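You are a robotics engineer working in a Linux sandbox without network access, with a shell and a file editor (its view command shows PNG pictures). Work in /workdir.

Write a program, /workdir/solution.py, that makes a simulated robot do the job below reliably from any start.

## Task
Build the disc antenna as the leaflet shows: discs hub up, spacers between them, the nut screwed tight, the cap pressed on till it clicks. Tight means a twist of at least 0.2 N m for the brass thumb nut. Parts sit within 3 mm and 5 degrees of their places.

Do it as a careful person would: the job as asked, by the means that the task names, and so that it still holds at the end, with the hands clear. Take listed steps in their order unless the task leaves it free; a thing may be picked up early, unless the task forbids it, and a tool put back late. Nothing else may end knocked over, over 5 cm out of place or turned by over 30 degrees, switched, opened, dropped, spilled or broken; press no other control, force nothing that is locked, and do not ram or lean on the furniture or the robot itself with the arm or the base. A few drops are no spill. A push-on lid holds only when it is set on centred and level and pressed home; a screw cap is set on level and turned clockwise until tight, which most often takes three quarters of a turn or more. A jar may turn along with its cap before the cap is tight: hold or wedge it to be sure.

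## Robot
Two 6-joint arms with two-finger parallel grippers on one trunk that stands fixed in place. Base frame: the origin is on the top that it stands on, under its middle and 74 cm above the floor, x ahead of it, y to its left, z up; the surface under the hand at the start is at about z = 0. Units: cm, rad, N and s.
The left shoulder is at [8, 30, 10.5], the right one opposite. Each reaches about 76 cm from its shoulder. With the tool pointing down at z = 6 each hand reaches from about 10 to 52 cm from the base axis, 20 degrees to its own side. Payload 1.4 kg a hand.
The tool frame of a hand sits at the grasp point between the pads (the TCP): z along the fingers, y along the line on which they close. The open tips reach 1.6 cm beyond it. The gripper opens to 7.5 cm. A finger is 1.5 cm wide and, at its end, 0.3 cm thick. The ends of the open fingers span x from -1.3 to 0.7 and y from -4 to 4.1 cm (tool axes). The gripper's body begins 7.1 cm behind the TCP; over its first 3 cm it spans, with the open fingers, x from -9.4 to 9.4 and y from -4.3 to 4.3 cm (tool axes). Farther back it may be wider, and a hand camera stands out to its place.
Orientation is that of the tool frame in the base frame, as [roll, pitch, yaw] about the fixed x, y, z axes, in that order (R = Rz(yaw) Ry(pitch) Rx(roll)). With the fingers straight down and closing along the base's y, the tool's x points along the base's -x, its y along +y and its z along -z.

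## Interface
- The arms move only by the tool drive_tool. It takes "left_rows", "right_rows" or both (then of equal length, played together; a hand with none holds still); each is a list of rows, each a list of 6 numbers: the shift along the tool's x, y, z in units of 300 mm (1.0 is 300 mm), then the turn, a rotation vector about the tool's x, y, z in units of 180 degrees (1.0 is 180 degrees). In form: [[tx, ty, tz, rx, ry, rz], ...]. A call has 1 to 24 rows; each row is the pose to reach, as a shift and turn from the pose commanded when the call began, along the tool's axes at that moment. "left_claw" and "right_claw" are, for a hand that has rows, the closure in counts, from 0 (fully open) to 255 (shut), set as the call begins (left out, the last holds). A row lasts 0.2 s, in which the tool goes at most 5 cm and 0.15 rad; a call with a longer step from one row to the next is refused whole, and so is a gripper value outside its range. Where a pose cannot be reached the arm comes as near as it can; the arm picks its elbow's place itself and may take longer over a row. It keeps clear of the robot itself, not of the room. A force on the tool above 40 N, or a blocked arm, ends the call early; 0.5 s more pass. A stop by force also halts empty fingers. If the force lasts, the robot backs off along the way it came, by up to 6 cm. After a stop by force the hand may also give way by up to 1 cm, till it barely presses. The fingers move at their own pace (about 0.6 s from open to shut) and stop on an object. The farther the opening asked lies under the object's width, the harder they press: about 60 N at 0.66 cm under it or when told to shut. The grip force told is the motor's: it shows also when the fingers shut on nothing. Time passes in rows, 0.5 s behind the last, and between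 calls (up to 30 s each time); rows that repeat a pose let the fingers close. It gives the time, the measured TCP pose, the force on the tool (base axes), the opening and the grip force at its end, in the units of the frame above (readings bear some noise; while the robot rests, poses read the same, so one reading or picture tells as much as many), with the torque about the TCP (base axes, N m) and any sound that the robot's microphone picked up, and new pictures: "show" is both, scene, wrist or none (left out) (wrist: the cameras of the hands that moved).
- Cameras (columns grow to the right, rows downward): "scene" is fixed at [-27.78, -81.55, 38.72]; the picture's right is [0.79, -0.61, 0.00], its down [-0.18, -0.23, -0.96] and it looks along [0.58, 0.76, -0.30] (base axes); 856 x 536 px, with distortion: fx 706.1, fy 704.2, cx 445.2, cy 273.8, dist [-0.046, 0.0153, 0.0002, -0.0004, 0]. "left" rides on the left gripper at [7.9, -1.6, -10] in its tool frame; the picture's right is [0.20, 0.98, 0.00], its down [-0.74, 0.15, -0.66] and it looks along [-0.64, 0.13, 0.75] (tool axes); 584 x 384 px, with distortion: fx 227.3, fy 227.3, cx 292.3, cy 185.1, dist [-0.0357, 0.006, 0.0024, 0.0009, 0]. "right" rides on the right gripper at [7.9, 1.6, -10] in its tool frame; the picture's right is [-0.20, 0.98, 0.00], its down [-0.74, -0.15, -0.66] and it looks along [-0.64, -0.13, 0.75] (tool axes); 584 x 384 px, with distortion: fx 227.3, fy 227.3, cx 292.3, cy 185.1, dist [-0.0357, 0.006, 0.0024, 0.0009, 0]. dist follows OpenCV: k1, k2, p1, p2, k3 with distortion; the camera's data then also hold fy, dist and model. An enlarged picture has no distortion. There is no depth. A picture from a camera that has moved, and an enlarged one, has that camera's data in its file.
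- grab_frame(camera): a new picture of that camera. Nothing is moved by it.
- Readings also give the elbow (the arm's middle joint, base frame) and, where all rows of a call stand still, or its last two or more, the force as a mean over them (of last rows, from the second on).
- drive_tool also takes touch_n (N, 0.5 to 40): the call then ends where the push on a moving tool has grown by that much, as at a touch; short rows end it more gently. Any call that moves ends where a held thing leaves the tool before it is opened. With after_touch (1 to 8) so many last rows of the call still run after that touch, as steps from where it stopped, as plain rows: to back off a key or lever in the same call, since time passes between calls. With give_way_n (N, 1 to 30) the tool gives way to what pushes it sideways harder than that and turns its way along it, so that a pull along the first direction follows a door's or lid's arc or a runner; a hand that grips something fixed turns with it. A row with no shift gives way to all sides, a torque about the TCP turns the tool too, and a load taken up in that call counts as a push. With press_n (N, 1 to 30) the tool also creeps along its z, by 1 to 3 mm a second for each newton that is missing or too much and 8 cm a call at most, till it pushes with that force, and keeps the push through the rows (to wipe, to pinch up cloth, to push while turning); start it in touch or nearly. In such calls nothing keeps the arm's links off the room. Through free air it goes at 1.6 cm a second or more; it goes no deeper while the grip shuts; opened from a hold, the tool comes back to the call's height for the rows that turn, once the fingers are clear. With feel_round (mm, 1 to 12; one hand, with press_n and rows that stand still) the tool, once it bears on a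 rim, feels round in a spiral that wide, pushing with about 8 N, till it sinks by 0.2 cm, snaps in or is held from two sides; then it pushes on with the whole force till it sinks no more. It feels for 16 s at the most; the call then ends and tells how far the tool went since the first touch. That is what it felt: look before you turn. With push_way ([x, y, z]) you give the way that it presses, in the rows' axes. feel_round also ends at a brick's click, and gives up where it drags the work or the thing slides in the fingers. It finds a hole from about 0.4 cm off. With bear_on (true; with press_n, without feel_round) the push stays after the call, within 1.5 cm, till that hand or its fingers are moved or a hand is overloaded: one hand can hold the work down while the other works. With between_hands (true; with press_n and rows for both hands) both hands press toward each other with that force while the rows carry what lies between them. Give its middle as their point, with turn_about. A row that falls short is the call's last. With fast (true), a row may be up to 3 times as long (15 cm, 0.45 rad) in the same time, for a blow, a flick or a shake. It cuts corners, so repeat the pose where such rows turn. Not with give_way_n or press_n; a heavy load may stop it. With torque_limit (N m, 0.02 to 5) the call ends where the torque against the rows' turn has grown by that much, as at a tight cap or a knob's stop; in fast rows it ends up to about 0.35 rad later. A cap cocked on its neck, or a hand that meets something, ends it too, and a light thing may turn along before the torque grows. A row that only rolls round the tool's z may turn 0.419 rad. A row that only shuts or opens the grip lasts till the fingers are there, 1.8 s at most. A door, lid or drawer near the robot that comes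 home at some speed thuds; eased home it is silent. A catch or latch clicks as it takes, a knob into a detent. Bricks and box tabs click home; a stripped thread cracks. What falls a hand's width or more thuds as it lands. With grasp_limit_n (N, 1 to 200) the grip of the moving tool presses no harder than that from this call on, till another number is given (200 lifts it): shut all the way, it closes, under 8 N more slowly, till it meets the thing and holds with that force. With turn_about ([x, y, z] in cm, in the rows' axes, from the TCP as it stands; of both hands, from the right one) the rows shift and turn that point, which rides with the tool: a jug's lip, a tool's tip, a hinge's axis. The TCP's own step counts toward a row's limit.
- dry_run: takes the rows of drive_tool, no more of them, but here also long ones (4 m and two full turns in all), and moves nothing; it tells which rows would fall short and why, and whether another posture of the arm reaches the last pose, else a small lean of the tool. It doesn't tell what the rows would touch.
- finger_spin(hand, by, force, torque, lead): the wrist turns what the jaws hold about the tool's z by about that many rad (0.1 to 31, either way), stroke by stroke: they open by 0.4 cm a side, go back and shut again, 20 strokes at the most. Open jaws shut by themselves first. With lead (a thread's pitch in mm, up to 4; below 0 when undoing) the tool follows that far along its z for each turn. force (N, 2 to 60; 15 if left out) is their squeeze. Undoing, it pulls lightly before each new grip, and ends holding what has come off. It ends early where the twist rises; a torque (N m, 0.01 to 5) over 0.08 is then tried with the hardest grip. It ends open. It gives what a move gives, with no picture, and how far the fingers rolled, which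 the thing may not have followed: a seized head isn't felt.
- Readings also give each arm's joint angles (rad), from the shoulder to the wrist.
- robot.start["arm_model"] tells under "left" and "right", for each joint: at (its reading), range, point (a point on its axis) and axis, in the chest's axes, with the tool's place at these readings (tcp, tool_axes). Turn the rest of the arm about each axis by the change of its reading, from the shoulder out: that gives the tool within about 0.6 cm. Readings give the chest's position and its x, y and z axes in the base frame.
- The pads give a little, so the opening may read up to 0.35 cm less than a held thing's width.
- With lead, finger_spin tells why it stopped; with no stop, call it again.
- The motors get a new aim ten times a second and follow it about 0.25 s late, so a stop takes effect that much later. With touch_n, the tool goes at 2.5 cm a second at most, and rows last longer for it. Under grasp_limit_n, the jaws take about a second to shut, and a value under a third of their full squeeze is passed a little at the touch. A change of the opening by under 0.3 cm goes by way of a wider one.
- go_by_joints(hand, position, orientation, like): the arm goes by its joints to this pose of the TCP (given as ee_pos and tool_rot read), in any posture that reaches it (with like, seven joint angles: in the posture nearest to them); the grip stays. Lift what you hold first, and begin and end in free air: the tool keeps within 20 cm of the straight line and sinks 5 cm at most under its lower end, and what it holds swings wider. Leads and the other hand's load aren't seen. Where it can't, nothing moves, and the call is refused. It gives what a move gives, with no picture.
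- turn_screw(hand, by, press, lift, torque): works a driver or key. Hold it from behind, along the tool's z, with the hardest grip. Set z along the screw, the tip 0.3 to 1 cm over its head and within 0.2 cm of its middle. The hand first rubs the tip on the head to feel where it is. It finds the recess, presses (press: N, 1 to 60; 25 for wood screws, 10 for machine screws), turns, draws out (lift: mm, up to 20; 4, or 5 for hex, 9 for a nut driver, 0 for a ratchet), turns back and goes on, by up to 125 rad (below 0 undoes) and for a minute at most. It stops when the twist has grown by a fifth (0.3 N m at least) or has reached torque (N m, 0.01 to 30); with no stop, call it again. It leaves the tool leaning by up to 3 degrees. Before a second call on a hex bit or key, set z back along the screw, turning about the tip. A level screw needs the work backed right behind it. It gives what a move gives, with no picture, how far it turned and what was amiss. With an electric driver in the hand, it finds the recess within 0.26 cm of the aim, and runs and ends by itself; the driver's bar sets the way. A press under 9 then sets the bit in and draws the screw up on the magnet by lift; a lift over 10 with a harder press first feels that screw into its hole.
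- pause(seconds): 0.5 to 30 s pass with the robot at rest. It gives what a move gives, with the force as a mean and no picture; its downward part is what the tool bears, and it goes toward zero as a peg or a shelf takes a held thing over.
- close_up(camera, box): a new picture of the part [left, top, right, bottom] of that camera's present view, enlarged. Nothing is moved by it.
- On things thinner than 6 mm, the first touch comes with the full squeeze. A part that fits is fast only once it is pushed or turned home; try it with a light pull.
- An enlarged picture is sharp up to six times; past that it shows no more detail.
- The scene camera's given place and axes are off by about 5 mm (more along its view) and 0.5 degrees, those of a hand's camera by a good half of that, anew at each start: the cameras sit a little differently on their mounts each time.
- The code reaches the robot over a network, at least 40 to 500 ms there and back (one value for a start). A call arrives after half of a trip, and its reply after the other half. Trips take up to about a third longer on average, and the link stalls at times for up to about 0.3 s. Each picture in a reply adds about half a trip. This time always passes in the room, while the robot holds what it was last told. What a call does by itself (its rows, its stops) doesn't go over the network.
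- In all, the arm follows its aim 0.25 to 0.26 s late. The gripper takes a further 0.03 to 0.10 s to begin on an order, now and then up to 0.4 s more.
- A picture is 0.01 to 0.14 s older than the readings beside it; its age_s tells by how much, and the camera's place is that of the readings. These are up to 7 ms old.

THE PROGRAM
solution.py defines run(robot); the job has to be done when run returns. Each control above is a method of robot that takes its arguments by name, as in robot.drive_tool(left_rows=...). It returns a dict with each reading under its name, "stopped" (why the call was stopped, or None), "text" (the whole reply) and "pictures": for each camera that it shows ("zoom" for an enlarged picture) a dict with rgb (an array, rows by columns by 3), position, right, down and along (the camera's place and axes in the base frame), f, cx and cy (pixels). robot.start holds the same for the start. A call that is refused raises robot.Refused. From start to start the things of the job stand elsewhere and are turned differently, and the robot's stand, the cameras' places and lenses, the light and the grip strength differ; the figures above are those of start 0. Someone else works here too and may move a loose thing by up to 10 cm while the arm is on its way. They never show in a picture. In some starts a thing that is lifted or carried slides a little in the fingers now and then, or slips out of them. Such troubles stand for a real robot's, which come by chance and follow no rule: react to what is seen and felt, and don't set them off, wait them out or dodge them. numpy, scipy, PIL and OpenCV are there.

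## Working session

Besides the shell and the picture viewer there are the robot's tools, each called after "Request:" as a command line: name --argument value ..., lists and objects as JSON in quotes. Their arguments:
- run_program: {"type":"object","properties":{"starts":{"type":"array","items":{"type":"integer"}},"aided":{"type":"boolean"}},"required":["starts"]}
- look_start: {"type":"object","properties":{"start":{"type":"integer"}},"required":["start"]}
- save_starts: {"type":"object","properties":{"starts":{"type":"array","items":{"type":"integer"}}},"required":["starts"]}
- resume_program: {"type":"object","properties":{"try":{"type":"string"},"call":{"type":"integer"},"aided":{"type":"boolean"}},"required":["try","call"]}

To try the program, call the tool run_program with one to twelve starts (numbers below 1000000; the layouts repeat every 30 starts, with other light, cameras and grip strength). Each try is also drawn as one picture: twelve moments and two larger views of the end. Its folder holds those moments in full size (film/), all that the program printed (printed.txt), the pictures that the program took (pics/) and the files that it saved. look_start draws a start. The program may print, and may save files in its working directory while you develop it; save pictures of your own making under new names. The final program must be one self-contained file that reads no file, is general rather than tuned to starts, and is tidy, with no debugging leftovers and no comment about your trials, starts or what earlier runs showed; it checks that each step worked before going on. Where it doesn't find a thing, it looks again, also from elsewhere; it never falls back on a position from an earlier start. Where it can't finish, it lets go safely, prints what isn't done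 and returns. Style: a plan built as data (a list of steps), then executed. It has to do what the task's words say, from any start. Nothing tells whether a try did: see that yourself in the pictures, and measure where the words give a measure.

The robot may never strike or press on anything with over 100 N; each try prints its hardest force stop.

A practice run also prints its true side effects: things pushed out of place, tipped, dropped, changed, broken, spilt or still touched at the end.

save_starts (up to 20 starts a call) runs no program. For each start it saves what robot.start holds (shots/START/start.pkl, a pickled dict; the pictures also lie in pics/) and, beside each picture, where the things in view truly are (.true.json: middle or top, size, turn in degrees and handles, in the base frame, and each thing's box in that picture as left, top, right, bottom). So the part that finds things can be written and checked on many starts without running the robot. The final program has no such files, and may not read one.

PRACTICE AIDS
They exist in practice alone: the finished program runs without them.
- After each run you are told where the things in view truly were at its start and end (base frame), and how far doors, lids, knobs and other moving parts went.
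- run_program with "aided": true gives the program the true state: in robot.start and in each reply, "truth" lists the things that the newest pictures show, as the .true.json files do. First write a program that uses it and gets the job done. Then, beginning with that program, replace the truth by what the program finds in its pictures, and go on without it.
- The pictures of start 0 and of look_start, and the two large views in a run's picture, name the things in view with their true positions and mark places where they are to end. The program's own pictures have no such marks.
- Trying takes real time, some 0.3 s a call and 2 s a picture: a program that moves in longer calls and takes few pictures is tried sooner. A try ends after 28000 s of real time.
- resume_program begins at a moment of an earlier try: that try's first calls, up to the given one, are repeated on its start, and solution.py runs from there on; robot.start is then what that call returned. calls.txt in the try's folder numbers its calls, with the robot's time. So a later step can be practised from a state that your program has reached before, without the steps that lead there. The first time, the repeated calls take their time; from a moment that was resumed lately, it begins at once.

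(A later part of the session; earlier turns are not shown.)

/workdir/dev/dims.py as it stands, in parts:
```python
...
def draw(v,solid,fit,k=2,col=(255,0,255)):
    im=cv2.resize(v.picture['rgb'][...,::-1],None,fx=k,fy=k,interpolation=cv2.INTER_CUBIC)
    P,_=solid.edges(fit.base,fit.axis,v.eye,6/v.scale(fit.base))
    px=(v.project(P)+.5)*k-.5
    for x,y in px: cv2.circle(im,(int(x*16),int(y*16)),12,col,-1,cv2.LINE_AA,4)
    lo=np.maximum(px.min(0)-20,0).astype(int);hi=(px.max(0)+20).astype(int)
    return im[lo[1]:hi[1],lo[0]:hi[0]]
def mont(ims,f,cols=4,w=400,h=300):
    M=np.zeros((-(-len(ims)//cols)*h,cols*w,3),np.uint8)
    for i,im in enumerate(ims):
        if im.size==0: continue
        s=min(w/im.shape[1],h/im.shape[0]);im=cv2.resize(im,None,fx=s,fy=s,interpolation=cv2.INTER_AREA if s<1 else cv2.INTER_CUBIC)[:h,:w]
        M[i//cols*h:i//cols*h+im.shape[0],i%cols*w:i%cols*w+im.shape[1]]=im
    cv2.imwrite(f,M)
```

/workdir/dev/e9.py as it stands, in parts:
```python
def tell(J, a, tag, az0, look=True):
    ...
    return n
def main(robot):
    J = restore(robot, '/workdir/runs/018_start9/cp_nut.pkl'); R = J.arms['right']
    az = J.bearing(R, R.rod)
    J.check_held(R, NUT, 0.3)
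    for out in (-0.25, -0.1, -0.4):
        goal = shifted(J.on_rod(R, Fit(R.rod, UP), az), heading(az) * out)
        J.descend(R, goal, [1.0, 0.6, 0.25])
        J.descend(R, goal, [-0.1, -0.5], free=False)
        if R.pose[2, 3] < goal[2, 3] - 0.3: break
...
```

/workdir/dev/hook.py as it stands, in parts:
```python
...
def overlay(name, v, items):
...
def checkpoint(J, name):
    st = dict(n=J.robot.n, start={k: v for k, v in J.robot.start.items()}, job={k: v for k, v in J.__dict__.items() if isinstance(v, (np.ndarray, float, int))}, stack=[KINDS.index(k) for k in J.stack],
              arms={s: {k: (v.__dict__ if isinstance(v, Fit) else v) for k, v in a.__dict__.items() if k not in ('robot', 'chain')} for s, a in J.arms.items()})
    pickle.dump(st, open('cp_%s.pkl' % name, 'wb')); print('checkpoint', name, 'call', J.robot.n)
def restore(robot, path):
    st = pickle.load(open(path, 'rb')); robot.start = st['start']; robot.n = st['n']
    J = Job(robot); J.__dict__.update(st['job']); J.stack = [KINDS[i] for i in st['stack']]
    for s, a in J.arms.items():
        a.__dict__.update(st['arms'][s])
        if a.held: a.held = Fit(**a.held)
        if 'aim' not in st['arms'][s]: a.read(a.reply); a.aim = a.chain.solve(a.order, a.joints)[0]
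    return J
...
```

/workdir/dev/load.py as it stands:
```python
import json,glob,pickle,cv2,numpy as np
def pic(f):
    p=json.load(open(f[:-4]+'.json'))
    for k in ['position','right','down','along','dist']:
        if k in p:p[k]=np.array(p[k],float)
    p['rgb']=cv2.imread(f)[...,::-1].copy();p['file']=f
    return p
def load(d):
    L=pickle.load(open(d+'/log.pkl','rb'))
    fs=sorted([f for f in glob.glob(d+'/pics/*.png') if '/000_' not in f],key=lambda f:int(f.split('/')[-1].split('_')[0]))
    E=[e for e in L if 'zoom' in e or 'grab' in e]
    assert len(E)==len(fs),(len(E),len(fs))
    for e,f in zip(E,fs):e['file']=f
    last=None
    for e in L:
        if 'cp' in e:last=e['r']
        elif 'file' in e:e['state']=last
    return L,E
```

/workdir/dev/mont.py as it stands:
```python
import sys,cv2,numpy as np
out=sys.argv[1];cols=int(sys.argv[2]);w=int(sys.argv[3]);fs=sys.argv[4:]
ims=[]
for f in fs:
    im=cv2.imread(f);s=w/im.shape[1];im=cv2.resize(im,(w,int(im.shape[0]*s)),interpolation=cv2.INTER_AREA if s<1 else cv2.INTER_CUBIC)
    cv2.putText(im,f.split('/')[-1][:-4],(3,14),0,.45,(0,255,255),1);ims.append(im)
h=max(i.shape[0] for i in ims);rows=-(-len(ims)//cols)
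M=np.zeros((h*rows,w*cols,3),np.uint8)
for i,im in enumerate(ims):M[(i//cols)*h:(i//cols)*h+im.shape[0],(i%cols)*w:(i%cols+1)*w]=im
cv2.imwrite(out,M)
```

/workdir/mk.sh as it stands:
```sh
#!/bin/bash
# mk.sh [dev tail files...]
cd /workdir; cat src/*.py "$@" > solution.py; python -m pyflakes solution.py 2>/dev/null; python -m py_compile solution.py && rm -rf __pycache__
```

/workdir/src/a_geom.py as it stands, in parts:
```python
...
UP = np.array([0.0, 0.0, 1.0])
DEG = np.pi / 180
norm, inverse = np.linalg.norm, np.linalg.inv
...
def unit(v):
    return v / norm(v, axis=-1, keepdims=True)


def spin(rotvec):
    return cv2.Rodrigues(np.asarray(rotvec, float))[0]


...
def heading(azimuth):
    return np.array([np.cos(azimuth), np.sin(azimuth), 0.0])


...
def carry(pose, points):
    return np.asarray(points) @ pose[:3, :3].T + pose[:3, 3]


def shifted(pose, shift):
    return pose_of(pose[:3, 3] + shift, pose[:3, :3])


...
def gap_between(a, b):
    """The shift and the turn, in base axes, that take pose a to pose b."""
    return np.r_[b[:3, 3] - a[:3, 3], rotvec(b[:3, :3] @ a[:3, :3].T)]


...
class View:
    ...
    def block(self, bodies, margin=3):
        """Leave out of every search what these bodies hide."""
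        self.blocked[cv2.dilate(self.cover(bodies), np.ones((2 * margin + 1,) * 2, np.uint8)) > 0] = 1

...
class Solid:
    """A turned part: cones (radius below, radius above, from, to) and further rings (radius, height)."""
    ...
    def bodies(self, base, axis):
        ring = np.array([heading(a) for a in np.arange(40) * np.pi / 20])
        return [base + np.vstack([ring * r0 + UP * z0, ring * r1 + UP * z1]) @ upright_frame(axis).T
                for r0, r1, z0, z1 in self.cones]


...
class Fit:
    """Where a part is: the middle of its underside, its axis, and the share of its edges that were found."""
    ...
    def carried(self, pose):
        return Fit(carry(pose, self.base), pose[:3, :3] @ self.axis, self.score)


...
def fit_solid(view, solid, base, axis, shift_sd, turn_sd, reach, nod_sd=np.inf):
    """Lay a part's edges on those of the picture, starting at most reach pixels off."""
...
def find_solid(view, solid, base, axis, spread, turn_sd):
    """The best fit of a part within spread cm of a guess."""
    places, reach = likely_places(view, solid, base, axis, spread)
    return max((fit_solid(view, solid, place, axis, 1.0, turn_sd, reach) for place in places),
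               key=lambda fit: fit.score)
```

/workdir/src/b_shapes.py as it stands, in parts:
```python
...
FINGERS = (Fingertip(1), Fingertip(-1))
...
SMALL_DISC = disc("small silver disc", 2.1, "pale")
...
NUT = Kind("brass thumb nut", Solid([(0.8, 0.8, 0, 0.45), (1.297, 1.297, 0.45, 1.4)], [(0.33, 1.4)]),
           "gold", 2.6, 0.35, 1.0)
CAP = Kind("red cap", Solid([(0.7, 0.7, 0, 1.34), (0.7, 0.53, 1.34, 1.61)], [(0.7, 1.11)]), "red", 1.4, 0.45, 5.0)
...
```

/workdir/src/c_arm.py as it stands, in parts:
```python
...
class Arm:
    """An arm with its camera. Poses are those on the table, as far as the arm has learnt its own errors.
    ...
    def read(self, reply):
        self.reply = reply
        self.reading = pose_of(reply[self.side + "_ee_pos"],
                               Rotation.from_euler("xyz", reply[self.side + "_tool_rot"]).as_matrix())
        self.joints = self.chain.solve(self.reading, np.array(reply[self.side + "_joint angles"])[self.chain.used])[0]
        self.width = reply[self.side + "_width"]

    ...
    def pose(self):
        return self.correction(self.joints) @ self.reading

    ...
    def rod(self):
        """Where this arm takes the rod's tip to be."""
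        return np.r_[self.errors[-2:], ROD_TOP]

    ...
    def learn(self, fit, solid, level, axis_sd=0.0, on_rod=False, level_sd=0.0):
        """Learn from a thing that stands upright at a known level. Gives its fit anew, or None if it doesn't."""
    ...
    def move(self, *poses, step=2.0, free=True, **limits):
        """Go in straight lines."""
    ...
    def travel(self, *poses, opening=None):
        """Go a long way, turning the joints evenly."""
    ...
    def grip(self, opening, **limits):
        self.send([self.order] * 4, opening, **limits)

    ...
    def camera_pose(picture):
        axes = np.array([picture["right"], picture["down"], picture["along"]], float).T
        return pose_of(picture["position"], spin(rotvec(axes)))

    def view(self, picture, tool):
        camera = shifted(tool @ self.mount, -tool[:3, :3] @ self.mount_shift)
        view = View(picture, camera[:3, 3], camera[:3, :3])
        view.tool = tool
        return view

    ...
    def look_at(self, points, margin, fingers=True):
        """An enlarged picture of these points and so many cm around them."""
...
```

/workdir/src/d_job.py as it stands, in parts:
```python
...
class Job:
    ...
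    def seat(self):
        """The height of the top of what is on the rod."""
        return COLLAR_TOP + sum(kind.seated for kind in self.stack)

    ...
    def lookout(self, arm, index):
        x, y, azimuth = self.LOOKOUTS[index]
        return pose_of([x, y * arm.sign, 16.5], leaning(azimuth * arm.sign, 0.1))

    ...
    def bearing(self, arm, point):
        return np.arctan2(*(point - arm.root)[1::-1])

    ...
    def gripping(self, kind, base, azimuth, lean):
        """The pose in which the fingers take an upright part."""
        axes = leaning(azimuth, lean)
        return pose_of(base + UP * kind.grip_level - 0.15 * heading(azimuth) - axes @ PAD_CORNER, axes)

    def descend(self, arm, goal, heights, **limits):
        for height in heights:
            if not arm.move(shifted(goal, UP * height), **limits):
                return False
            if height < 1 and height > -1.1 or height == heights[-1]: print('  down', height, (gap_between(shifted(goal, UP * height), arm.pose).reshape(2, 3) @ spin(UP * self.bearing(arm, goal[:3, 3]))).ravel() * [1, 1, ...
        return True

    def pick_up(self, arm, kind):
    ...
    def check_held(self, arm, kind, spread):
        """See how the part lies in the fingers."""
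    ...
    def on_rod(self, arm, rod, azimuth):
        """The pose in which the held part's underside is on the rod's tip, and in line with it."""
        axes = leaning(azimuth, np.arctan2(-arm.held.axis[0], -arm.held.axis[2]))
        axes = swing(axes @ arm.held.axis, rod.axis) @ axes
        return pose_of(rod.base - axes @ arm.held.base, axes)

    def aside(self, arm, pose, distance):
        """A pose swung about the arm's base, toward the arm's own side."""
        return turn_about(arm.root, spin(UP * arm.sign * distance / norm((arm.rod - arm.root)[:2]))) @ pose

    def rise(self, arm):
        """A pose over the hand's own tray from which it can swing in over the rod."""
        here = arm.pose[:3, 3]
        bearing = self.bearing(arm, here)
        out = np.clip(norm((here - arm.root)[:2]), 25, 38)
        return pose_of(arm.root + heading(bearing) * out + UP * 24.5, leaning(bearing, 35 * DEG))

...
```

View /tmp/m.png

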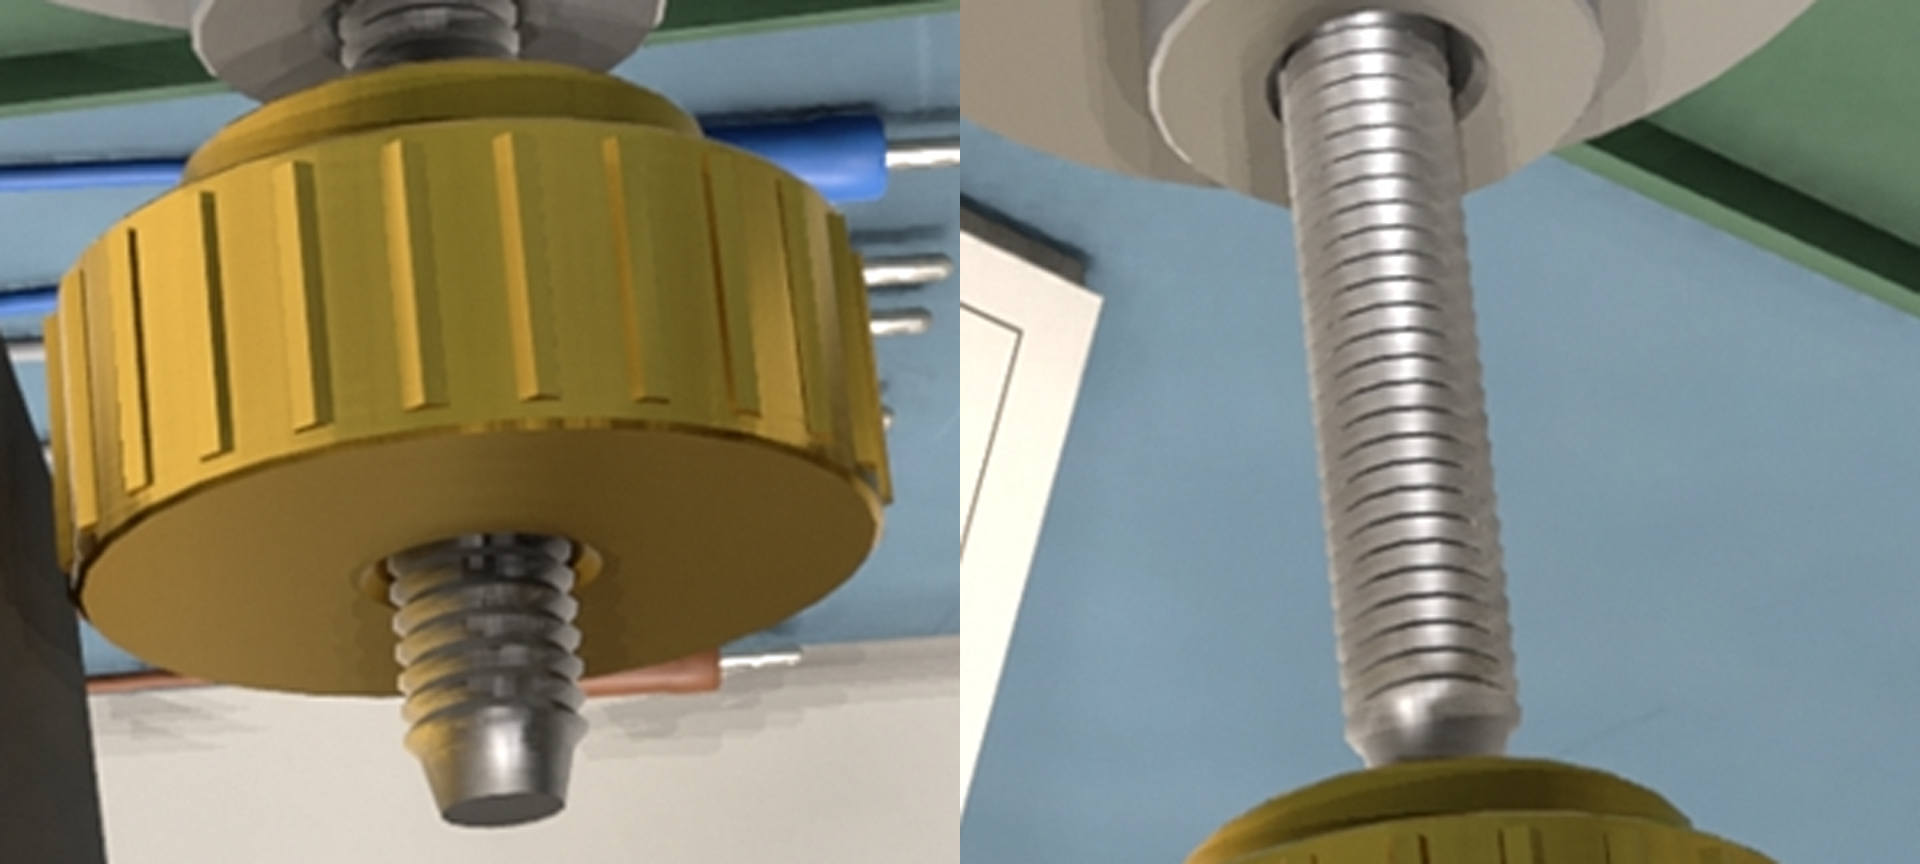

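```bash
cd /workdir; cat > dev/nutfit.py <<'E'
import sys; sys.path[:0]=['dev']
from dims import *
exec(open('src/c_arm.py').read())
C=pickle.load(open('runs/018_start9/cp_nut.pkl','rb')); A=C['arms']['right']
def viewof(f,width):
    p=pic(f); v=view(p); cam=Arm.camera_pose(p); tool=cam@inverse(A['mount']); tool=shifted(tool,tool[:3,:3]@A['mount_shift'])
    v.tool=tool; v.block([carry(tool,b) for b in FINGERS[0].bodies(width)+FINGERS[1].bodies(width)]); return v
files=[('runs/021_start9/pics/600_zoom.png',2.45),('runs/026_start9/pics/718_zoom.png',2.31)]+[('runs/025_start9/pics/%d_zoom.png'%n,3.56) for n in (593,604,615,626,637,648)]+[('runs/027_start9/pics/%d_zoom.png'%n,3.6) for n in (727,757)]
MODELS={'now':NUT.solid,
 'cham':Solid([(.8,.8,0.03,.45),(1.3,1.3,.45,1.37),(1.3,1.27,1.37,1.4)],[(.33,1.37),(.38,1.4)]),
 'cham2':Solid([(.8,.8,0.03,.42),(1.3,1.3,.43,1.37),(1.3,1.27,1.37,1.4)],[(.33,1.37),(.38,1.4)])}
ims=[]
for f,w in files:
    v=viewof(f,w); g=Fit(**A['held']).carried(v.tool); out=f[5:8]+f[-12:-9]
    for name,S in MODELS.items():
        n=find_solid(v,S,g.base,g.axis,0.6,3*DEG); n=fit_solid(v,S,n.base,n.axis,0.3,3*DEG,4)
        if name=='now':
            vb=viewof(f,w); vb.block(S.bodies(n.base,n.axis),4)
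            best=max((fit_solid(vb,SMALL_DISC.solid,n.base-n.axis*(1.19+gap),n.axis,0.15,0.5*DEG,8) for gap in np.arange(0,0.7,0.1)),key=lambda x:x.score)
            out+=' disc %.2f gap %.2f'%(best.score,(n.base-best.base)@n.axis-1.19)
            ims.append(draw(vb,SMALL_DISC.solid,best))
        d=n.base-best.base; d-=best.axis*(d@best.axis); o=unit(np.cross(np.cross(n.axis,n.base-v.eye),n.axis))
        out+=' | %s %.2f out %.3f side %.3f nod %.2f'%(name,n.score,d@o,d@np.cross(n.axis,o),np.cross(best.axis,n.axis)@np.cross(n.axis,o)/DEG)
        if name=='cham': ims.append(draw(v,S,n,3))
    print(out)
mont(ims[:6],'/tmp/m.png',2,900,520)
E
python dev/nutfit.py
```

```text
021600 disc 0.82 gap 0.58 | now 0.82 out -0.045 side -0.040 nod 0.53 | cham 0.80 out -0.387 side -0.040 nod 1.75 | cham2 0.81 out -0.045 side -0.037 nod 0.91
026718 disc 0.79 gap -0.01 | now 0.80 out -0.100 side 0.009 nod 0.07 | cham 0.72 out -0.352 side 0.003 nod 1.00 | cham2 0.78 out -0.073 side 0.005 nod 0.36
025593 disc 0.76 gap 0.54 | now 0.77 out -0.053 side -0.005 nod -0.14 | cham 0.68 out -0.180 side -0.024 nod 0.48 | cham2 0.76 out -0.038 side -0.006 nod 0.21
025604 disc 0.80 gap 0.52 | now 0.80 out -0.066 side 0.008 nod -0.07 | cham 0.72 out -0.176 side -0.004 nod 0.57 | cham2 0.76 out -0.040 side 0.008 nod 0.22
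025615 disc 0.82 gap 0.50 | now 0.81 out -0.012 side 0.001 nod 0.72 | cham 0.70 out -0.302 side -0.026 nod 1.65 | cham2 0.77 out -0.004 side 0.002 nod 1.06
025626 disc 0.76 gap 0.48 | now 0.78 out -0.043 side -0.008 nod -0.07 | cham 0.71 out -0.087 side -0.011 nod 0.43 | cham2 0.76 out -0.029 side -0.007 nod 0.30
025637 disc 0.80 gap 0.46 | now 0.75 out 0.009 side -0.069 nod 0.60 | cham 0.68 out -0.092 side -0.049 nod 1.33 | cham2 0.74 out 0.031 side -0.062 nod 0.98
025648 disc 0.77 gap 0.42 | now 0.82 out -0.025 side -0.066 nod -0.00 | cham 0.73 out -0.041 side -0.066 nod 0.40 | cham2 0.80 out -0.011 side -0.066 nod 0.29
027727 disc 0.83 gap -0.00 | now 0.81 out -0.078 side 0.029 nod 0.22 | cham 0.72 out -0.371 side -0.001 nod 1.07 | cham2 0.77 out -0.033 side 0.032 nod 0.49
027757 disc 0.77 gap -0.03 | now 0.77 out -0.022 side 0.034 nod 0.07 | cham 0.68 out -0.140 side 0.050 nod 0.72 | cham2 0.78 out -0.006 side 0.037 nod 0.36
```

View /tmp/m.png

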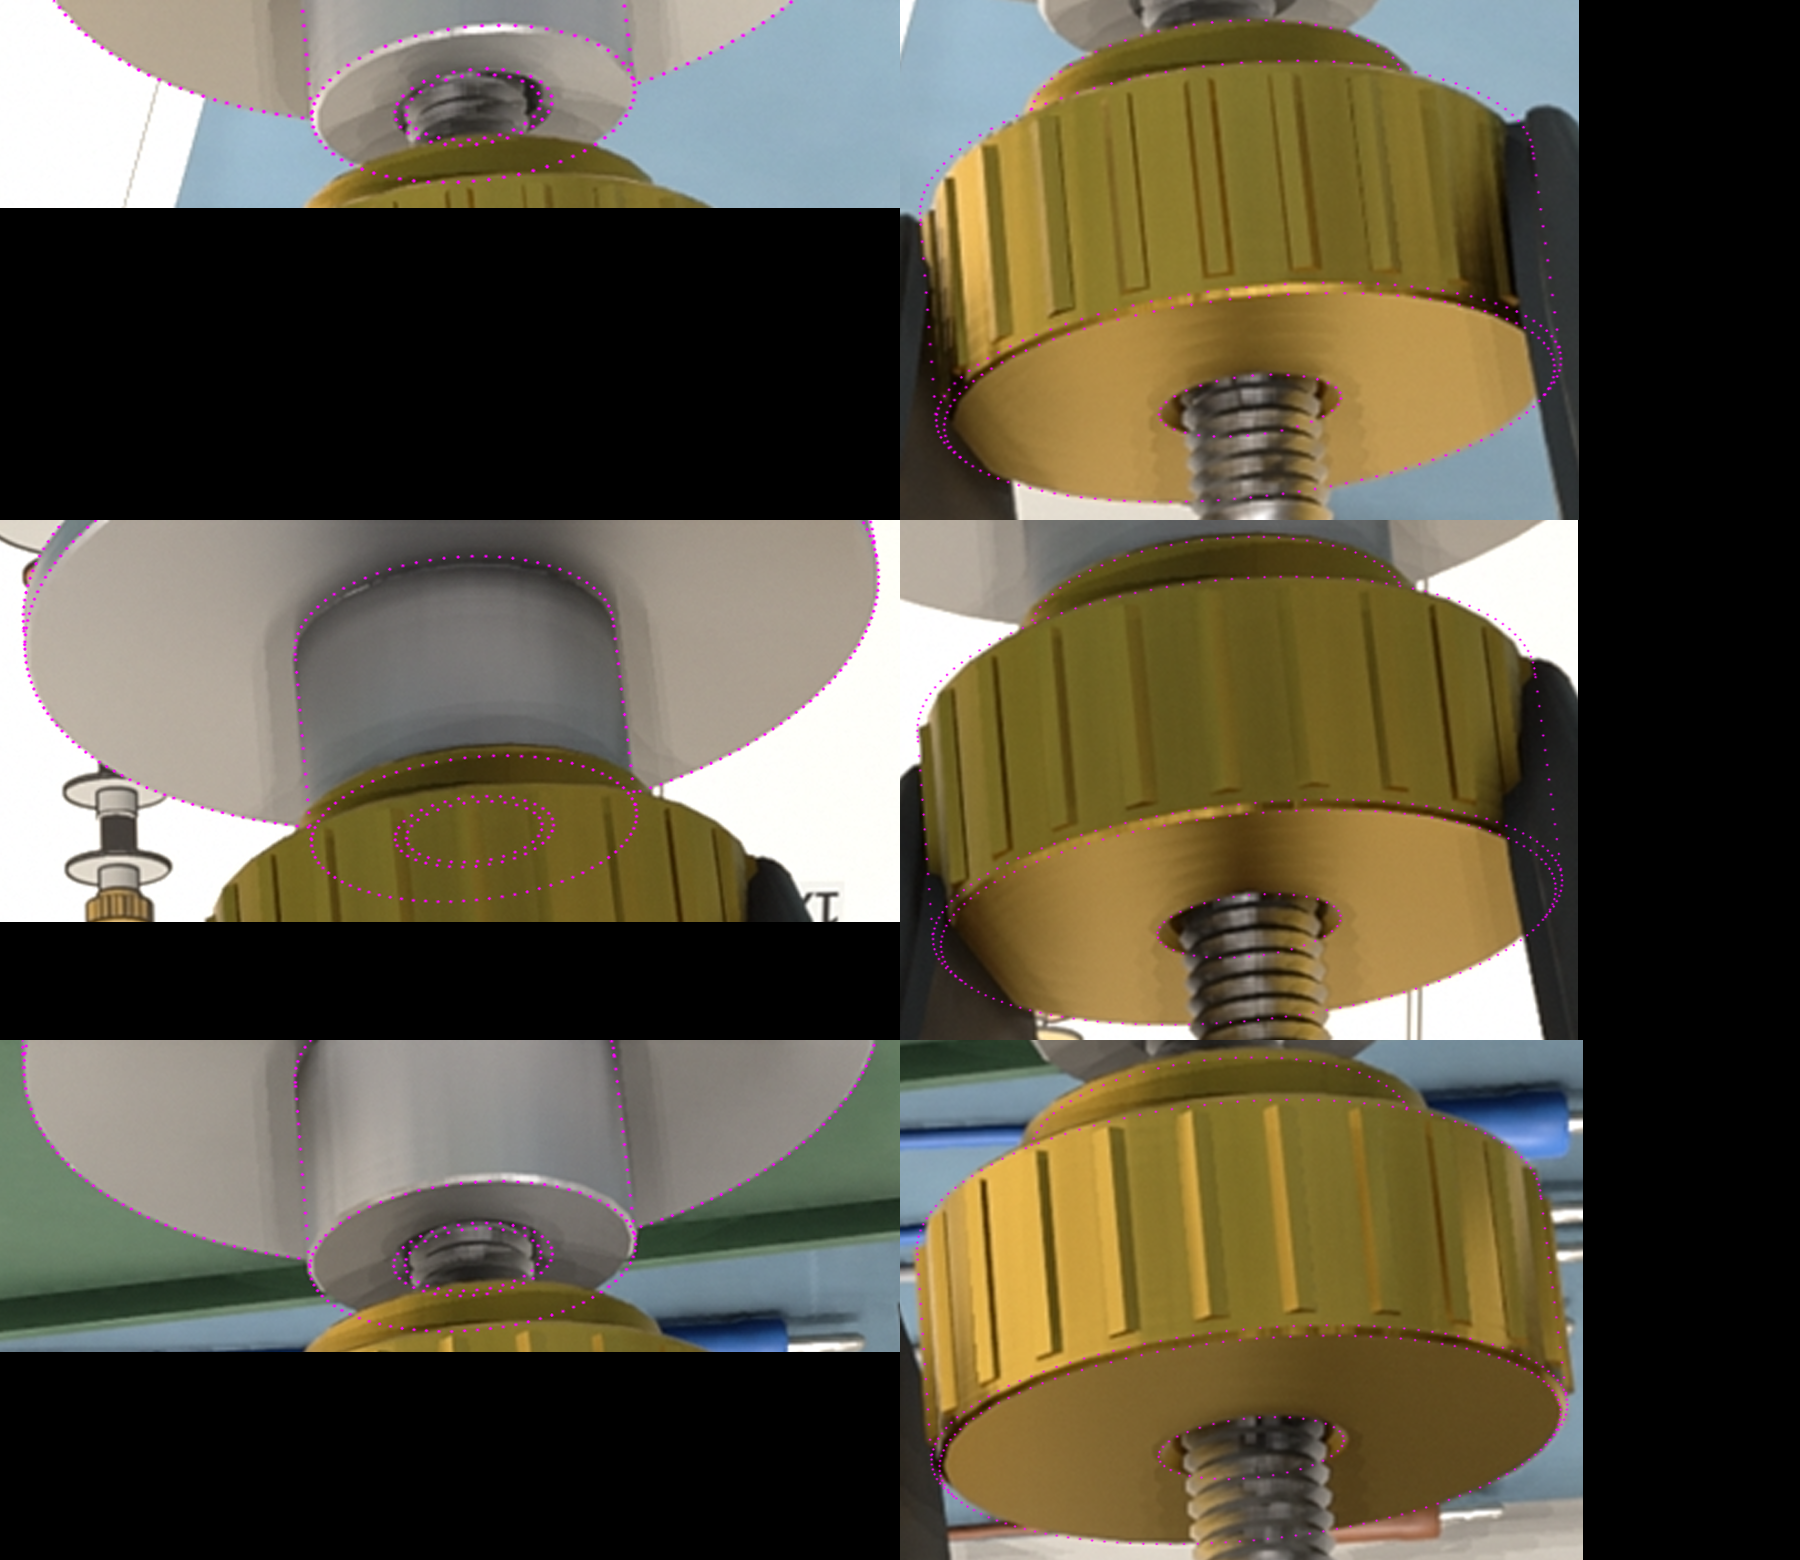

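```bash
cd /workdir
python - <<'E'
s=open('dev/e9.py').read()
a=s.index("def main(robot):")
s=s[:a]+'''def see_nut(J, arm, level, spread):
    guess = np.r_[arm.rod[:2], level]
    view = arm.look_at(np.vstack(NUT.solid.bodies(guess, UP) + SMALL_DISC.solid.bodies(np.r_[guess[:2], J.seat() - 1.2], UP)), 0.1 + spread / 2)
    nut = find_solid(view, NUT.solid, guess, UP, spread, 2 * DEG)
    view.block(NUT.solid.bodies(nut.base, nut.axis), 4)
    disc = max((fit_solid(view, SMALL_DISC.solid, nut.base - nut.axis * (1.19 + gap), nut.axis, 0.15, 0.5 * DEG, 8) for gap in np.arange(0, 0.9, 0.2)), key=lambda f: f.score)
    gap = (nut.base - disc.base) @ nut.axis - 1.19
    overlay('nut', view, [(NUT.solid, nut), (SMALL_DISC.solid, disc)])
    print('nut %.2f disc %.2f gap %.2f' % (nut.score, disc.score, gap), nut.base - guess)
    fit = arm.learn(nut, NUT.solid, J.seat() + gap, NUT.axis_sd, on_rod=True, level_sd=0.1)
    return fit or nut, gap
def main(robot):
    J = restore(robot, '/workdir/runs/026_start9/cp_set.pkl'); R = J.arms['right']
    az = J.bearing(R, R.rod); base = np.r_[R.rod[:2], J.seat()]
    print(J.seat())
    def at(a): return shifted(J.gripping(NUT, base, az + a * DEG, 34 * DEG), -0.15 * UP - 0.2 * heading(az + a * DEG))
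    A = 38; now = -38
    for k in range(3):
        R.grip(3.8)
        R.move(*[at(a) for a in np.linspace(now, A, 14)[1:]])
        R.doubt[-2:, -2:] += np.eye(2) * 0.2 ** 2
        fit, gap = see_nut(J, R, base[2], 0.8); base = fit.base
        R.move(at(A)); R.held = Fit(base, UP).carried(inverse(R.pose))
        R.grip(0); tell(J, R, 'shut', az + A * DEG)
        if R.width < 2.1: return
        for i, a in enumerate(np.linspace(A, -A, 9)[1:]):
            R.move(at(a + 4.7), at(a), free=False); now = a
            lag = (np.arctan2(R.pose[1, 2], R.pose[0, 2]) - az) / DEG - a
            tell(J, R, '%3.0f lag %.1f' % (a, lag), az + a * DEG, i % 2 == 1 or k == 2)
            if R.reply['right_wrist_torque'][2] > 0.8: break
    R.grip(3.8); R.held = None
    R.move(*[at(a) for a in np.linspace(now, 0, 7)[1:]])
    R.doubt[-2:, -2:] += np.eye(2) * 0.2 ** 2
    fit, gap = see_nut(J, R, base[2], 0.8)
    away = shifted(R.pose, UP * 1.0 - heading(az) * 1.0)
    R.move(away, shifted(away, UP * 2 - heading(az) * 6))
    R.travel(shifted(away, UP * 4 - heading(az) * 8), J.lookout(R, 0), opening=0.2)
    J.pick_up(R, CAP)
    R.travel(J.rise(R), J.aside(R, shifted(J.on_rod(R, Fit(R.rod, UP), az), UP * 1.6), 6.7))
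    J.check_held(R, CAP, 0.4)
    see_nut(J, R, J.seat(), 0.8)
    J.descend(R, J.on_rod(R, Fit(R.rod, UP), az), [1.8, 1.2, 0.7])
    see_nut(J, R, J.seat(), 0.5)
    J.descend(R, J.on_rod(R, Fit(R.rod, UP), az), [0.4, 0.25])
    J.check_held(R, CAP, 0.4)
    R.look_at([R.rod + UP, R.rod - 3 * UP], 0.5)
    checkpoint(J, 'cap')
    for out in (0, 0.18, -0.18):
        goal = shifted(J.on_rod(R, Fit(R.rod, UP), az), heading(az) * out)
        if out: J.descend(R, goal, [1.0, 0.6, 0.25])
        J.descend(R, goal, [-0.1, -0.4, -0.7], free=False)
        if R.pose[2, 3] < goal[2, 3] - 0.35: break
    else: return
    for h in np.arange(-0.9, -3.6, -0.25):
        R.move(shifted(goal, UP * h), free=False); r = R.reply
        t = {x['name']: x for x in robot.grab_frame(camera='scene').get('truth', [])}.get('red tip cap')
        print('h %.2f' % h, (gap_between(goal, R.pose).reshape(2, 3) @ spin(UP * az)).ravel() * [1, 1, 1, 57, 57, 57], r['right_force'] @ spin(UP * az), R.width, t and (t['centre'], t['tilt']))
        if 'click' in r['text']: break
    R.look_at([R.rod + UP, R.rod - 3 * UP], 0.5)
    R.move(shifted(goal, UP * -1.4), free=False)
    R.grip(3.0)
    R.look_at([R.rod + UP, R.rod - 3 * UP], 0.5)
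'''
open('dev/e13.py','w').write(s)
E
./mk.sh dev/hook.py dev/e13.py
```

```text
(no output)
```

Request:
resume_program --try "026_start9" --call 661 --aided true

```text
start 9: the program ran to its end; ended at 1172 s after 122 calls; force stops 0; side effects: none; picture: runs/028_start9/film.png
truly, at the start (base frame, cm): antenna foot middle [28.7, 5.8, 10.4], turned 148.0 degrees; large silver disc middle [35.0, 35.4, 1.0], turned -83.0 degrees; short white spacer middle [24.7, -17.1, 1.0], turned -180.0 degrees; copper disc middle [37.4, 25.0, 1.0], turned -83.0 degrees; short white spacer middle [24.1, -25.8, 1.0], turned -91.0 degrees; gold disc middle [23.3, 35.2, 1.0], turned -83.0 degrees; long black spacer middle [24.0, -32.8, 1.4], turned -91.0 degrees; small silver disc middle [23.8, 23.0, 1.0], turned -83.0 degrees; long black spacer middle [30.8, -18.9, 1.4], turned -91.0 degrees; small silver disc middle [26.2, 29.0, 1.0], turned -173.0 degrees; long black spacer middle [30.7, -25.9, 1.4], turned -91.0 degrees; small silver disc middle [38.0, -19.1, 1.0], turned 148.0 degrees; brass thumb nut middle [38.7, -27.2, 1.1], turned -91.0 degrees; red tip cap middle [38.6, -33.4, 1.2], turned -91.0 degrees; spacer tray middle [31.9, -25.9, 0.6], turned -91.0 degrees; disc tray middle [30.2, 30.0, 0.6], turned -83.0 degrees
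truly, at the end (base frame, cm): antenna foot middle [28.2, 5.8, 10.4], turned 141.0 degrees; large silver disc middle [28.1, 5.8, 3.2], turned -150.0 degrees; short white spacer middle [28.2, 5.7, 4.3], turned -151.0 degrees; copper disc middle [28.2, 5.8, 5.4], turned -135.0 degrees; short white spacer middle [28.1, 5.8, 6.6], turned -26.0 degrees; gold disc middle [28.1, 5.8, 7.7], turned 153.0 degrees; long black spacer middle [28.2, 5.7, 9.3], turned 0.0 degrees; small silver disc middle [28.2, 5.7, 14.1], turned -164.0 degrees; long black spacer middle [28.2, 5.8, 15.7], turned -83.0 degrees; small silver disc middle [28.2, 5.8, 10.9], turned 90.0 degrees; long black spacer middle [28.2, 5.8, 12.5], turned -55.0 degrees; small silver disc middle [28.2, 5.8, 17.3], turned 158.0 degrees; brass thumb nut middle [28.2, 5.8, 18.6], turned 140.0 degrees; red tip cap middle [28.2, 5.8, 20.5], turned -22.0 degrees; disc tray middle [30.2, 30.0, 0.6], turned -83.0 degrees; blue test plug middle [20.9, 45.5, 0.6], turned 90.0 degrees
-1.27 -0.99  2.6 ]
  down 0.4 [ 0.04 -0.03  0.02  0.04 -0.09  0.05] [-1.75 -0.46  3.4 ]
  down 0 [ 0.08  0.13  0.03 -0.02 -0.2   0.3 ] [-1.3 -1.5  2.4]
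gripped 1.29 53.7 [ 0.2   0.08  0.04 -0.38 -0.13  0.21]
held score 0.57 [ 0.51 -0.08  2.26] [-0.28  0.05  0.28] [ 0.67 -0.63 -0.42] 1.29
held score 0.55 [ 0.51 -0.09  2.26] [-0.   -0.01 -0.  ] [ 0.22 -0.3  -0.14] 1.29
nut 0.84 disc 0.90 gap -0.03 [ 0.11  0.2  -0.25]
      learn [-0.1  -0.2   0.23 -0.11  0.15] chi 10.7
  down 0.7 [-0.12 -0.04 -0.09  0.03  0.35  0.02] [ 8.48 -0.3   5.6 ]
nut 0.80 disc 0.89 gap -0.02 [-0.13  0.17 -0.16]
      learn [ 0.13 -0.17  0.14 -0.2  -0.12] chi 13.5
  down 0.4 [-0.1  -0.04 -0.01 -0.02  0.4   0.08] [ 7.94 -1.13  5.7 ]
  down 0.25 [-0.07 -0.01  0.11 -0.06  0.06  0.09] [ 8.  -1.8  6.2]
held score 0.58 [ 0.52 -0.08  2.25] [ 0.01  0.01 -0.01] [-0.1   0.08  0.06] 1.29
checkpoint cap call 748
  down -0.1 [0.02 0.01 0.02 0.07 0.14 0.09] [ 8.45 -1.75  6.2 ]
  down -0.4 [ 0.04  0.02  0.2   0.02 -0.25  0.1 ] [ 6.43 -1.37  7.1 ]
  down -0.7 [ 0.06  0.02  0.44 -0.03 -0.76  0.11] [ 4.5  -1.88  9.6 ]
  down 0.6 [-0.08  0.   -0.07 -0.01  0.38  0.14] [ 4.64 -0.97  5.1 ]
  down 0.25 [-0.11  0.11 -0.02  0.07  0.24 -0.03] [ 7.48 -0.59  4.8 ]
  down -0.1 [ 0.08  0.11  0.12  0.05  0.07 -0.19] [ 6.07 -1.37  5.8 ]
  down -0.4 [ 0.08  0.06  0.18  0.01 -0.28 -0.3 ] [ 7.35 -0.2   6.1 ]
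  down -0.7 [ 0.17  0.05  0.11 -0.07 -0.15 -0.25] [ 6.59 -0.68  6.3 ]
h -0.90 [ 0.2   0.04 -0.87 -0.07 -0.14 -0.25] [ 8.58 -1.12  4.7 ] 1.29 ([28.2, 5.7, 20.8], 2)
h -1.15 [ 0.19  0.01 -1.06 -0.09 -0.37 -0.36] [ 7.24 -0.32  6.4 ] 1.29 ([28.2, 5.7, 20.7], 1)
h -1.40 [ 0.2   0.07 -1.1  -0.13 -0.77 -0.29] [ 6.58 -1.34  7.  ] 1.29 ([28.2, 5.8, 20.6], 1)
h -1.65 [ 0.27  0.09 -1.19 -0.06 -1.11 -0.17] [ 4.48 -0.67 10.  ] 1.29 ([28.2, 5.8, 20.6], 1)
h -1.90 [ 0.28  0.09 -1.24 -0.18 -1.34 -0.23] [ 2.07 -0.44 11.1 ] 1.29 ([28.2, 5.8, 20.6], 1)
   #768 None ['heard: snap']
h -2.15 [ 0.2   0.06 -1.36 -0.2  -1.5  -0.22] [ 1.21 -0.77 14.2 ] 1.29 ([28.2, 5.7, 20.5], 1)
h -2.40 [ 0.19  0.06 -1.41 -0.25 -1.96 -0.33] [-1.69 -0.14 16.1 ] 1.29 ([28.2, 5.7, 20.5], 1)
h -2.65 [ 0.2   0.06 -1.49 -0.26 -2.13 -0.33] [-3.38  0.44 16.3 ] 1.29 ([28.2, 5.7, 20.5], 2)
h -2.90 [ 0.2   0.05 -1.54 -0.3  -2.53 -0.32] [-6.18  0.17 19.1 ] 1.29 ([28.2, 5.7, 20.5], 1)
h -3.15 [ 0.24  0.05 -1.66 -0.31 -2.64 -0.32] [-6.38 -1.74 19.9 ] 1.29 ([28.2, 5.7, 20.5], 1)
h -3.40 [ 0.3   0.04 -1.89 -0.32 -2.75 -0.32] [-6.83 -0.49 20.8 ] 1.29 ([28.2, 5.7, 20.5], 1)
```

```bash
cd /workdir; cat $(ls -d runs/* | tail -1)/printed.txt | sed 's/None None//; s/nut-rod//' | head -60 | cut -c1-200
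```

```text
18.1
nut 0.83 disc 0.86 gap -0.01 [ 0.24 -0.04 -0.2 ]
      learn [-0.24  0.04  0.19  0.14 -0.3 ] chi 3.7
shut  [ 0.02 -0.23 -2.6 ] tilt [-0.08  0.01] F [-5.43  7.81 -0.1 ] T [-0.29  0.02 -0.04] w 2.47 | [[28.7, 5.8, 18.6], 0, -45.0] [[28.7, 5.8, 10.4], 0, 148.0]
 28 lag 1.2  [ 0.1  -0.07 -2.59] tilt [-0.49 -0.41] F [ 5.55 -5.69  4.9 ] T [0.06 0.09 0.24] w 2.47 | 
 19 lag 2.0  [ 0.08 -0.06 -2.58] tilt [-0.54 -0.51] F [ 5.13 -4.09  4.9 ] T [-0.04 -0.14  0.25] w 2.47 | [[28.7, 5.8, 18.6], 0, -62.0] [[28.7, 5.8, 10.4], 0, 148.0]
 10 lag 1.7  [ 0.04 -0.17 -2.59] tilt [-0.61 -0.7 ] F [ 6.68 -1.58  5.2 ] T [-0.13 -0.14  0.25] w 2.47 | 
  0 lag 1.7  [ 0.03 -0.17 -2.6 ] tilt [-0.72 -0.54] F [ 3.78 -1.25  1.5 ] T [-0.1  -0.08  0.29] w 2.47 | [[28.7, 5.8, 18.6], 0, -81.0] [[28.7, 5.8, 10.4], 0, 148.0]
-10 lag 1.7  [ 0.02 -0.18 -2.63] tilt [-0.7  -0.32] F [-6.29 -1.41 -0.4 ] T [-0.06  0.09  0.34] w 2.47 | 
-19 lag 2.2  [ 0.02 -0.28 -2.61] tilt [-0.66 -0.28] F [-6.07 -2.23 -0.9 ] T [-0.24  0.06  0.34] w 2.47 | [[28.7, 5.8, 18.6], 0, -99.0] [[28.7, 5.8, 10.4], 0, 148.0]
-28 lag 1.9  [-0.02 -0.18 -2.63] tilt [-0.71 -0.2 ] F [-4.93 -5.28 -1.2 ] T [-0.07  0.07  0.37] w 2.47 | 
-38 lag 2.1  [-0.02 -0.2  -2.6 ] tilt [-0.73  0.09] F [-3.1  -5.28 -0.5 ] T [-0.15  0.18  0.4 ] w 2.47 | [[28.7, 5.8, 18.6], 0, -119.0] [[28.7, 5.8, 10.4], 0, 148.0]
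nut 0.83 disc 0.85 gap -0.03 [ 0.01  0.06 -0.18]
      learn [-0.01 -0.06  0.2  -0.06 -0.23] chi 3.1
shut  [-0.   -0.11 -2.69] tilt [-0.02 -0.18] F [ 4.07 -6.09  5.6 ] T [0.07 0.16 0.05] w 2.45 | [[28.7, 5.8, 18.6], 0, -119.0] [[28.7, 5.8, 10.4], 0, 148.0]
 28 lag 1.7  [ 0.01 -0.06 -2.67] tilt [-0.44  0.03] F [ 4.26 -5.79  1.8 ] T [-0.01 -0.08  0.36] w 2.43 | 
 19 lag 1.6  [-0.   -0.04 -2.66] tilt [-0.49 -0.27] F [ 6.9 -5.4  3.6] T [ 0.07 -0.02  0.4 ] w 2.43 | [[28.7, 5.8, 18.6], 0, -135.0] [[28.7, 5.8, 10.4], 0, 148.0]
 10 lag 1.0  [-0.19 -0.08 -2.69] tilt [-0.16  0.33] F [ 5.71 -2.11  4.  ] T [-0.12 -0.08  0.08] w 2.36 | 
  0 lag 1.6  [-0.18 -0.11 -2.73] tilt [-0.68  0.13] F [ 6.61 -1.2   5.9 ] T [-0.08  0.18  0.38] w 2.32 | [[28.7, 5.8, 18.6], 0, -144.0] [[28.7, 5.8, 10.4], 0, 148.0]
-10 lag 1.5  [-0.19 -0.17 -2.74] tilt [-0.75  0.42] F [-7.31 -2.07 -3.  ] T [-0.06 -0.16  0.38] w 2.31 | 
-19 lag 1.9  [-0.21 -0.18 -2.75] tilt [-0.82  0.47] F [ 0.1  -1.98  0.4 ] T [-0.04  0.09  0.49] w 2.31 | [[28.7, 5.8, 18.6], 0, -161.0] [[28.7, 5.8, 10.4], 0, 148.0]
-28 lag 1.9  [-0.26 -0.16 -2.75] tilt [-0.87  0.58] F [-5.12 -5.64 -2.2 ] T [-0.01  0.13  0.43] w 2.31 | 
-38 lag 1.4  [-0.27 -0.2  -2.71] tilt [-1.03  0.98] F [-4.13 -6.72 -2.6 ] T [-0.06  0.19  0.43] w 2.31 | [[28.7, 5.8, 18.6], 0, -180.0] [[28.7, 5.8, 10.4], 0, 147.0]
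nut 0.83 disc 0.84 gap -0.02 [-0.03 -0.01 -0.16]
      learn [ 0.03  0.01  0.2  -0.14 -0.35] chi 3.2
shut  [-0.04  0.06 -2.65] tilt [0.25 0.21] F [-4.67  6.14 -0.4 ] T [ 0.01 -0.11 -0.03] w 2.46 | [[28.7, 5.8, 18.6], 0, -180.0] [[28.7, 5.8, 10.4], 0, 147.0]
 28 lag 1.5  [ 0.    0.13 -2.61] tilt [-0.27 -0.22] F [ 3.35 -5.76  5.7 ] T [ 0.13 -0.12  0.39] w 2.46 | [[28.7, 5.8, 18.6], 0, 172.0] [[28.7, 5.8, 10.4], 0, 147.0]
 19 lag 2.1  [-0.06  0.09 -2.65] tilt [-0.35 -0.06] F [ 4.89 -4.77  4.8 ] T [-0.05 -0.13  0.47] w 2.46 | [[28.6, 5.8, 18.6], 0, 163.0] [[28.6, 5.8, 10.4], 0, 147.0]
 10 lag 1.9  [-0.14  0.11 -2.65] tilt [-0.46 -0.  ] F [ 5.24 -3.29  6.4 ] T [-0.05  0.3   0.5 ] w 2.46 | [[28.6, 5.8, 18.6], 0, 154.0] [[28.6, 5.8, 10.4], 0, 146.0]
  0 lag 2.2  [-0.18  0.04 -2.65] tilt [-0.47  0.08] F [ 6.25 -1.2   5.6 ] T [-0.09  0.2   0.52] w 2.46 | [[28.5, 5.8, 18.6], 0, 145.0] [[28.5, 5.8, 10.4], 0, 145.0]
-10 lag 4.0  [-0.4   0.2  -2.68] tilt [-0.63  0.64] F [-8.16 -3.52  0.  ] T [ 0.08 -0.04  0.9 ] w 2.47 | [[28.2, 5.8, 18.6], 0, 140.0] [[28.2, 5.8, 10.4], 0, 141.0]
nut 0.78 disc 0.86 gap 0.02 [-0.53 -0.15 -0.1 ]
      learn [ 0.53  0.16  0.18 -0.52 -0.09] chi 8.8
sighting 0 1.6018867 [ 19.32 -50.32   0.4 ]
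inspect red cap score 0.46 [-0.12 -0.05 -0.57] [-3.38 -1.08  0.  ]
sighting 0 1.9153863 [ 20.94 -50.32   0.4 ]
inspect red cap score 0.47 [-1.3  -1.03 -1.58] [-3.21 -8.25  0.  ]
sighting 1 0.040220298 [ 37.9  -34.57   0.4 ]
inspect red cap score 0.78 [0.04 0.08 0.09] [-1.17 -2.06  0.  ]
      learn [-0.09  1.17  2.06] chi 0.5
azimuth 0.0 2.0 lean 32.0
inspect red cap score 0.77 [ 0.12 -0.12  0.03] [-1.17 -3.93  0.  ]
      learn [-0.03  1.17  3.93] chi 0.7
  down 1.86 [-0.01 -0.03 -0.02  0.18 -0.1  -0.09] [0.42 0.57 2.8 ]
inspect red cap score 0.61 [ 0.02 -0.02  0.01] [-0.86 -3.7   0.  ]
      learn [-0.01  0.86  3.7 ] chi 0.6
  down 0.9 [-0.01  0.08 -0.04  0.09  0.02  0.08] [-1.27 -0.99  2.6 ]
  down 0.4 [ 0.04 -0.03  0.02  0.04 -0.09  0.05] [-1.75 -0.46  3.4 ]
  down 0 [ 0.08  0.13  0.03 -0.02 -0.2   0.3 ] [-1.3 -1.5  2.4]
gripped 1.29 53.7 [ 0.2   0.08  0.04 -0.38 -0.13  0.21]
held score 0.57 [ 0.51 -0.08  2.26] [-0.28  0.05  0.28] [ 0.67 -0.63 -0.42] 1.29
held score 0.55 [ 0.51 -0.09  2.26] [-0.   -0.01 -0.  ] [ 0.22 -0.3  -0.14] 1.29
nut 0.84 disc 0.90 gap -0.03 [ 0.11  0.2  -0.25]
      learn [-0.1  -0.2   0.23 -0.11  0.15] chi 10.7
  down 0.7 [-0.12 -0.04 -0.09  0.03  0.35  0.02] [ 8.48 -0.3   5.6 ]
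nut 0.80 disc 0.89 gap -0.02 [-0.13  0.17 -0.16]
      learn [ 0.13 -0.17  0.14 -0.2  -0.12] chi 13.5
  down 0.4 [-0.1  -0.04 -0.01 -0.02  0.4   0.08] [ 7.94 -1.13  5.7 ]
  down 0.25 [-0.07 -0.01  0.11 -0.06  0.06  0.09] [ 8.  -1.8  6.2]
held score 0.58 [ 0.52 -0.08  2.25] [ 0.01  0.01 -0.01] [-0.1   0.08  0.06] 1.29
```

```bash
cd /workdir
ls runs/028_start9/o*; ls runs/028_start9/pics/*zoom.png | tail -4; Z=($(ls runs/028_start9/pics/*zoom.png | tail -2)); O=($(ls runs/028_start9/o*inspect.jpg)); H=($(ls runs/028_start9/o*held.jpg)); python dev/mont.py /tmp/m.png 3 640 ${O[0]} ${O[3]} ${O[4]} ${H[2]} ${Z[0]} ${Z[1]}
```

```text
runs/028_start9/o0664_nut.jpg
runs/028_start9/o0664_nut.pkl
runs/028_start9/o0682_nut.jpg
runs/028_start9/o0682_nut.pkl
runs/028_start9/o0700_nut.jpg
runs/028_start9/o0700_nut.pkl
runs/028_start9/o0716_nut.jpg
runs/028_start9/o0716_nut.pkl
runs/028_start9/o0721_inspect.jpg
runs/028_start9/o0721_inspect.pkl
runs/028_start9/o0722_inspect.jpg
runs/028_start9/o0722_inspect.pkl
runs/028_start9/o0725_inspect.jpg
runs/028_start9/o0725_inspect.pkl
runs/028_start9/o0727_inspect.jpg
runs/028_start9/o0727_inspect.pkl
runs/028_start9/o0730_inspect.jpg
runs/028_start9/o0730_inspect.pkl
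runs/028_start9/o0737_held.jpg
runs/028_start9/o0737_held.pkl
runs/028_start9/o0739_held.jpg
runs/028_start9/o0739_held.pkl
runs/028_start9/o0740_nut.jpg
runs/028_start9/o0740_nut.pkl
runs/028_start9/o0744_nut.jpg
runs/028_start9/o0744_nut.pkl
runs/028_start9/o0747_held.jpg
runs/028_start9/o0747_held.pkl
runs/028_start9/pics/810_zoom.png
runs/028_start9/pics/811_zoom.png
runs/028_start9/pics/843_zoom.png
runs/028_start9/pics/846_zoom.png
```

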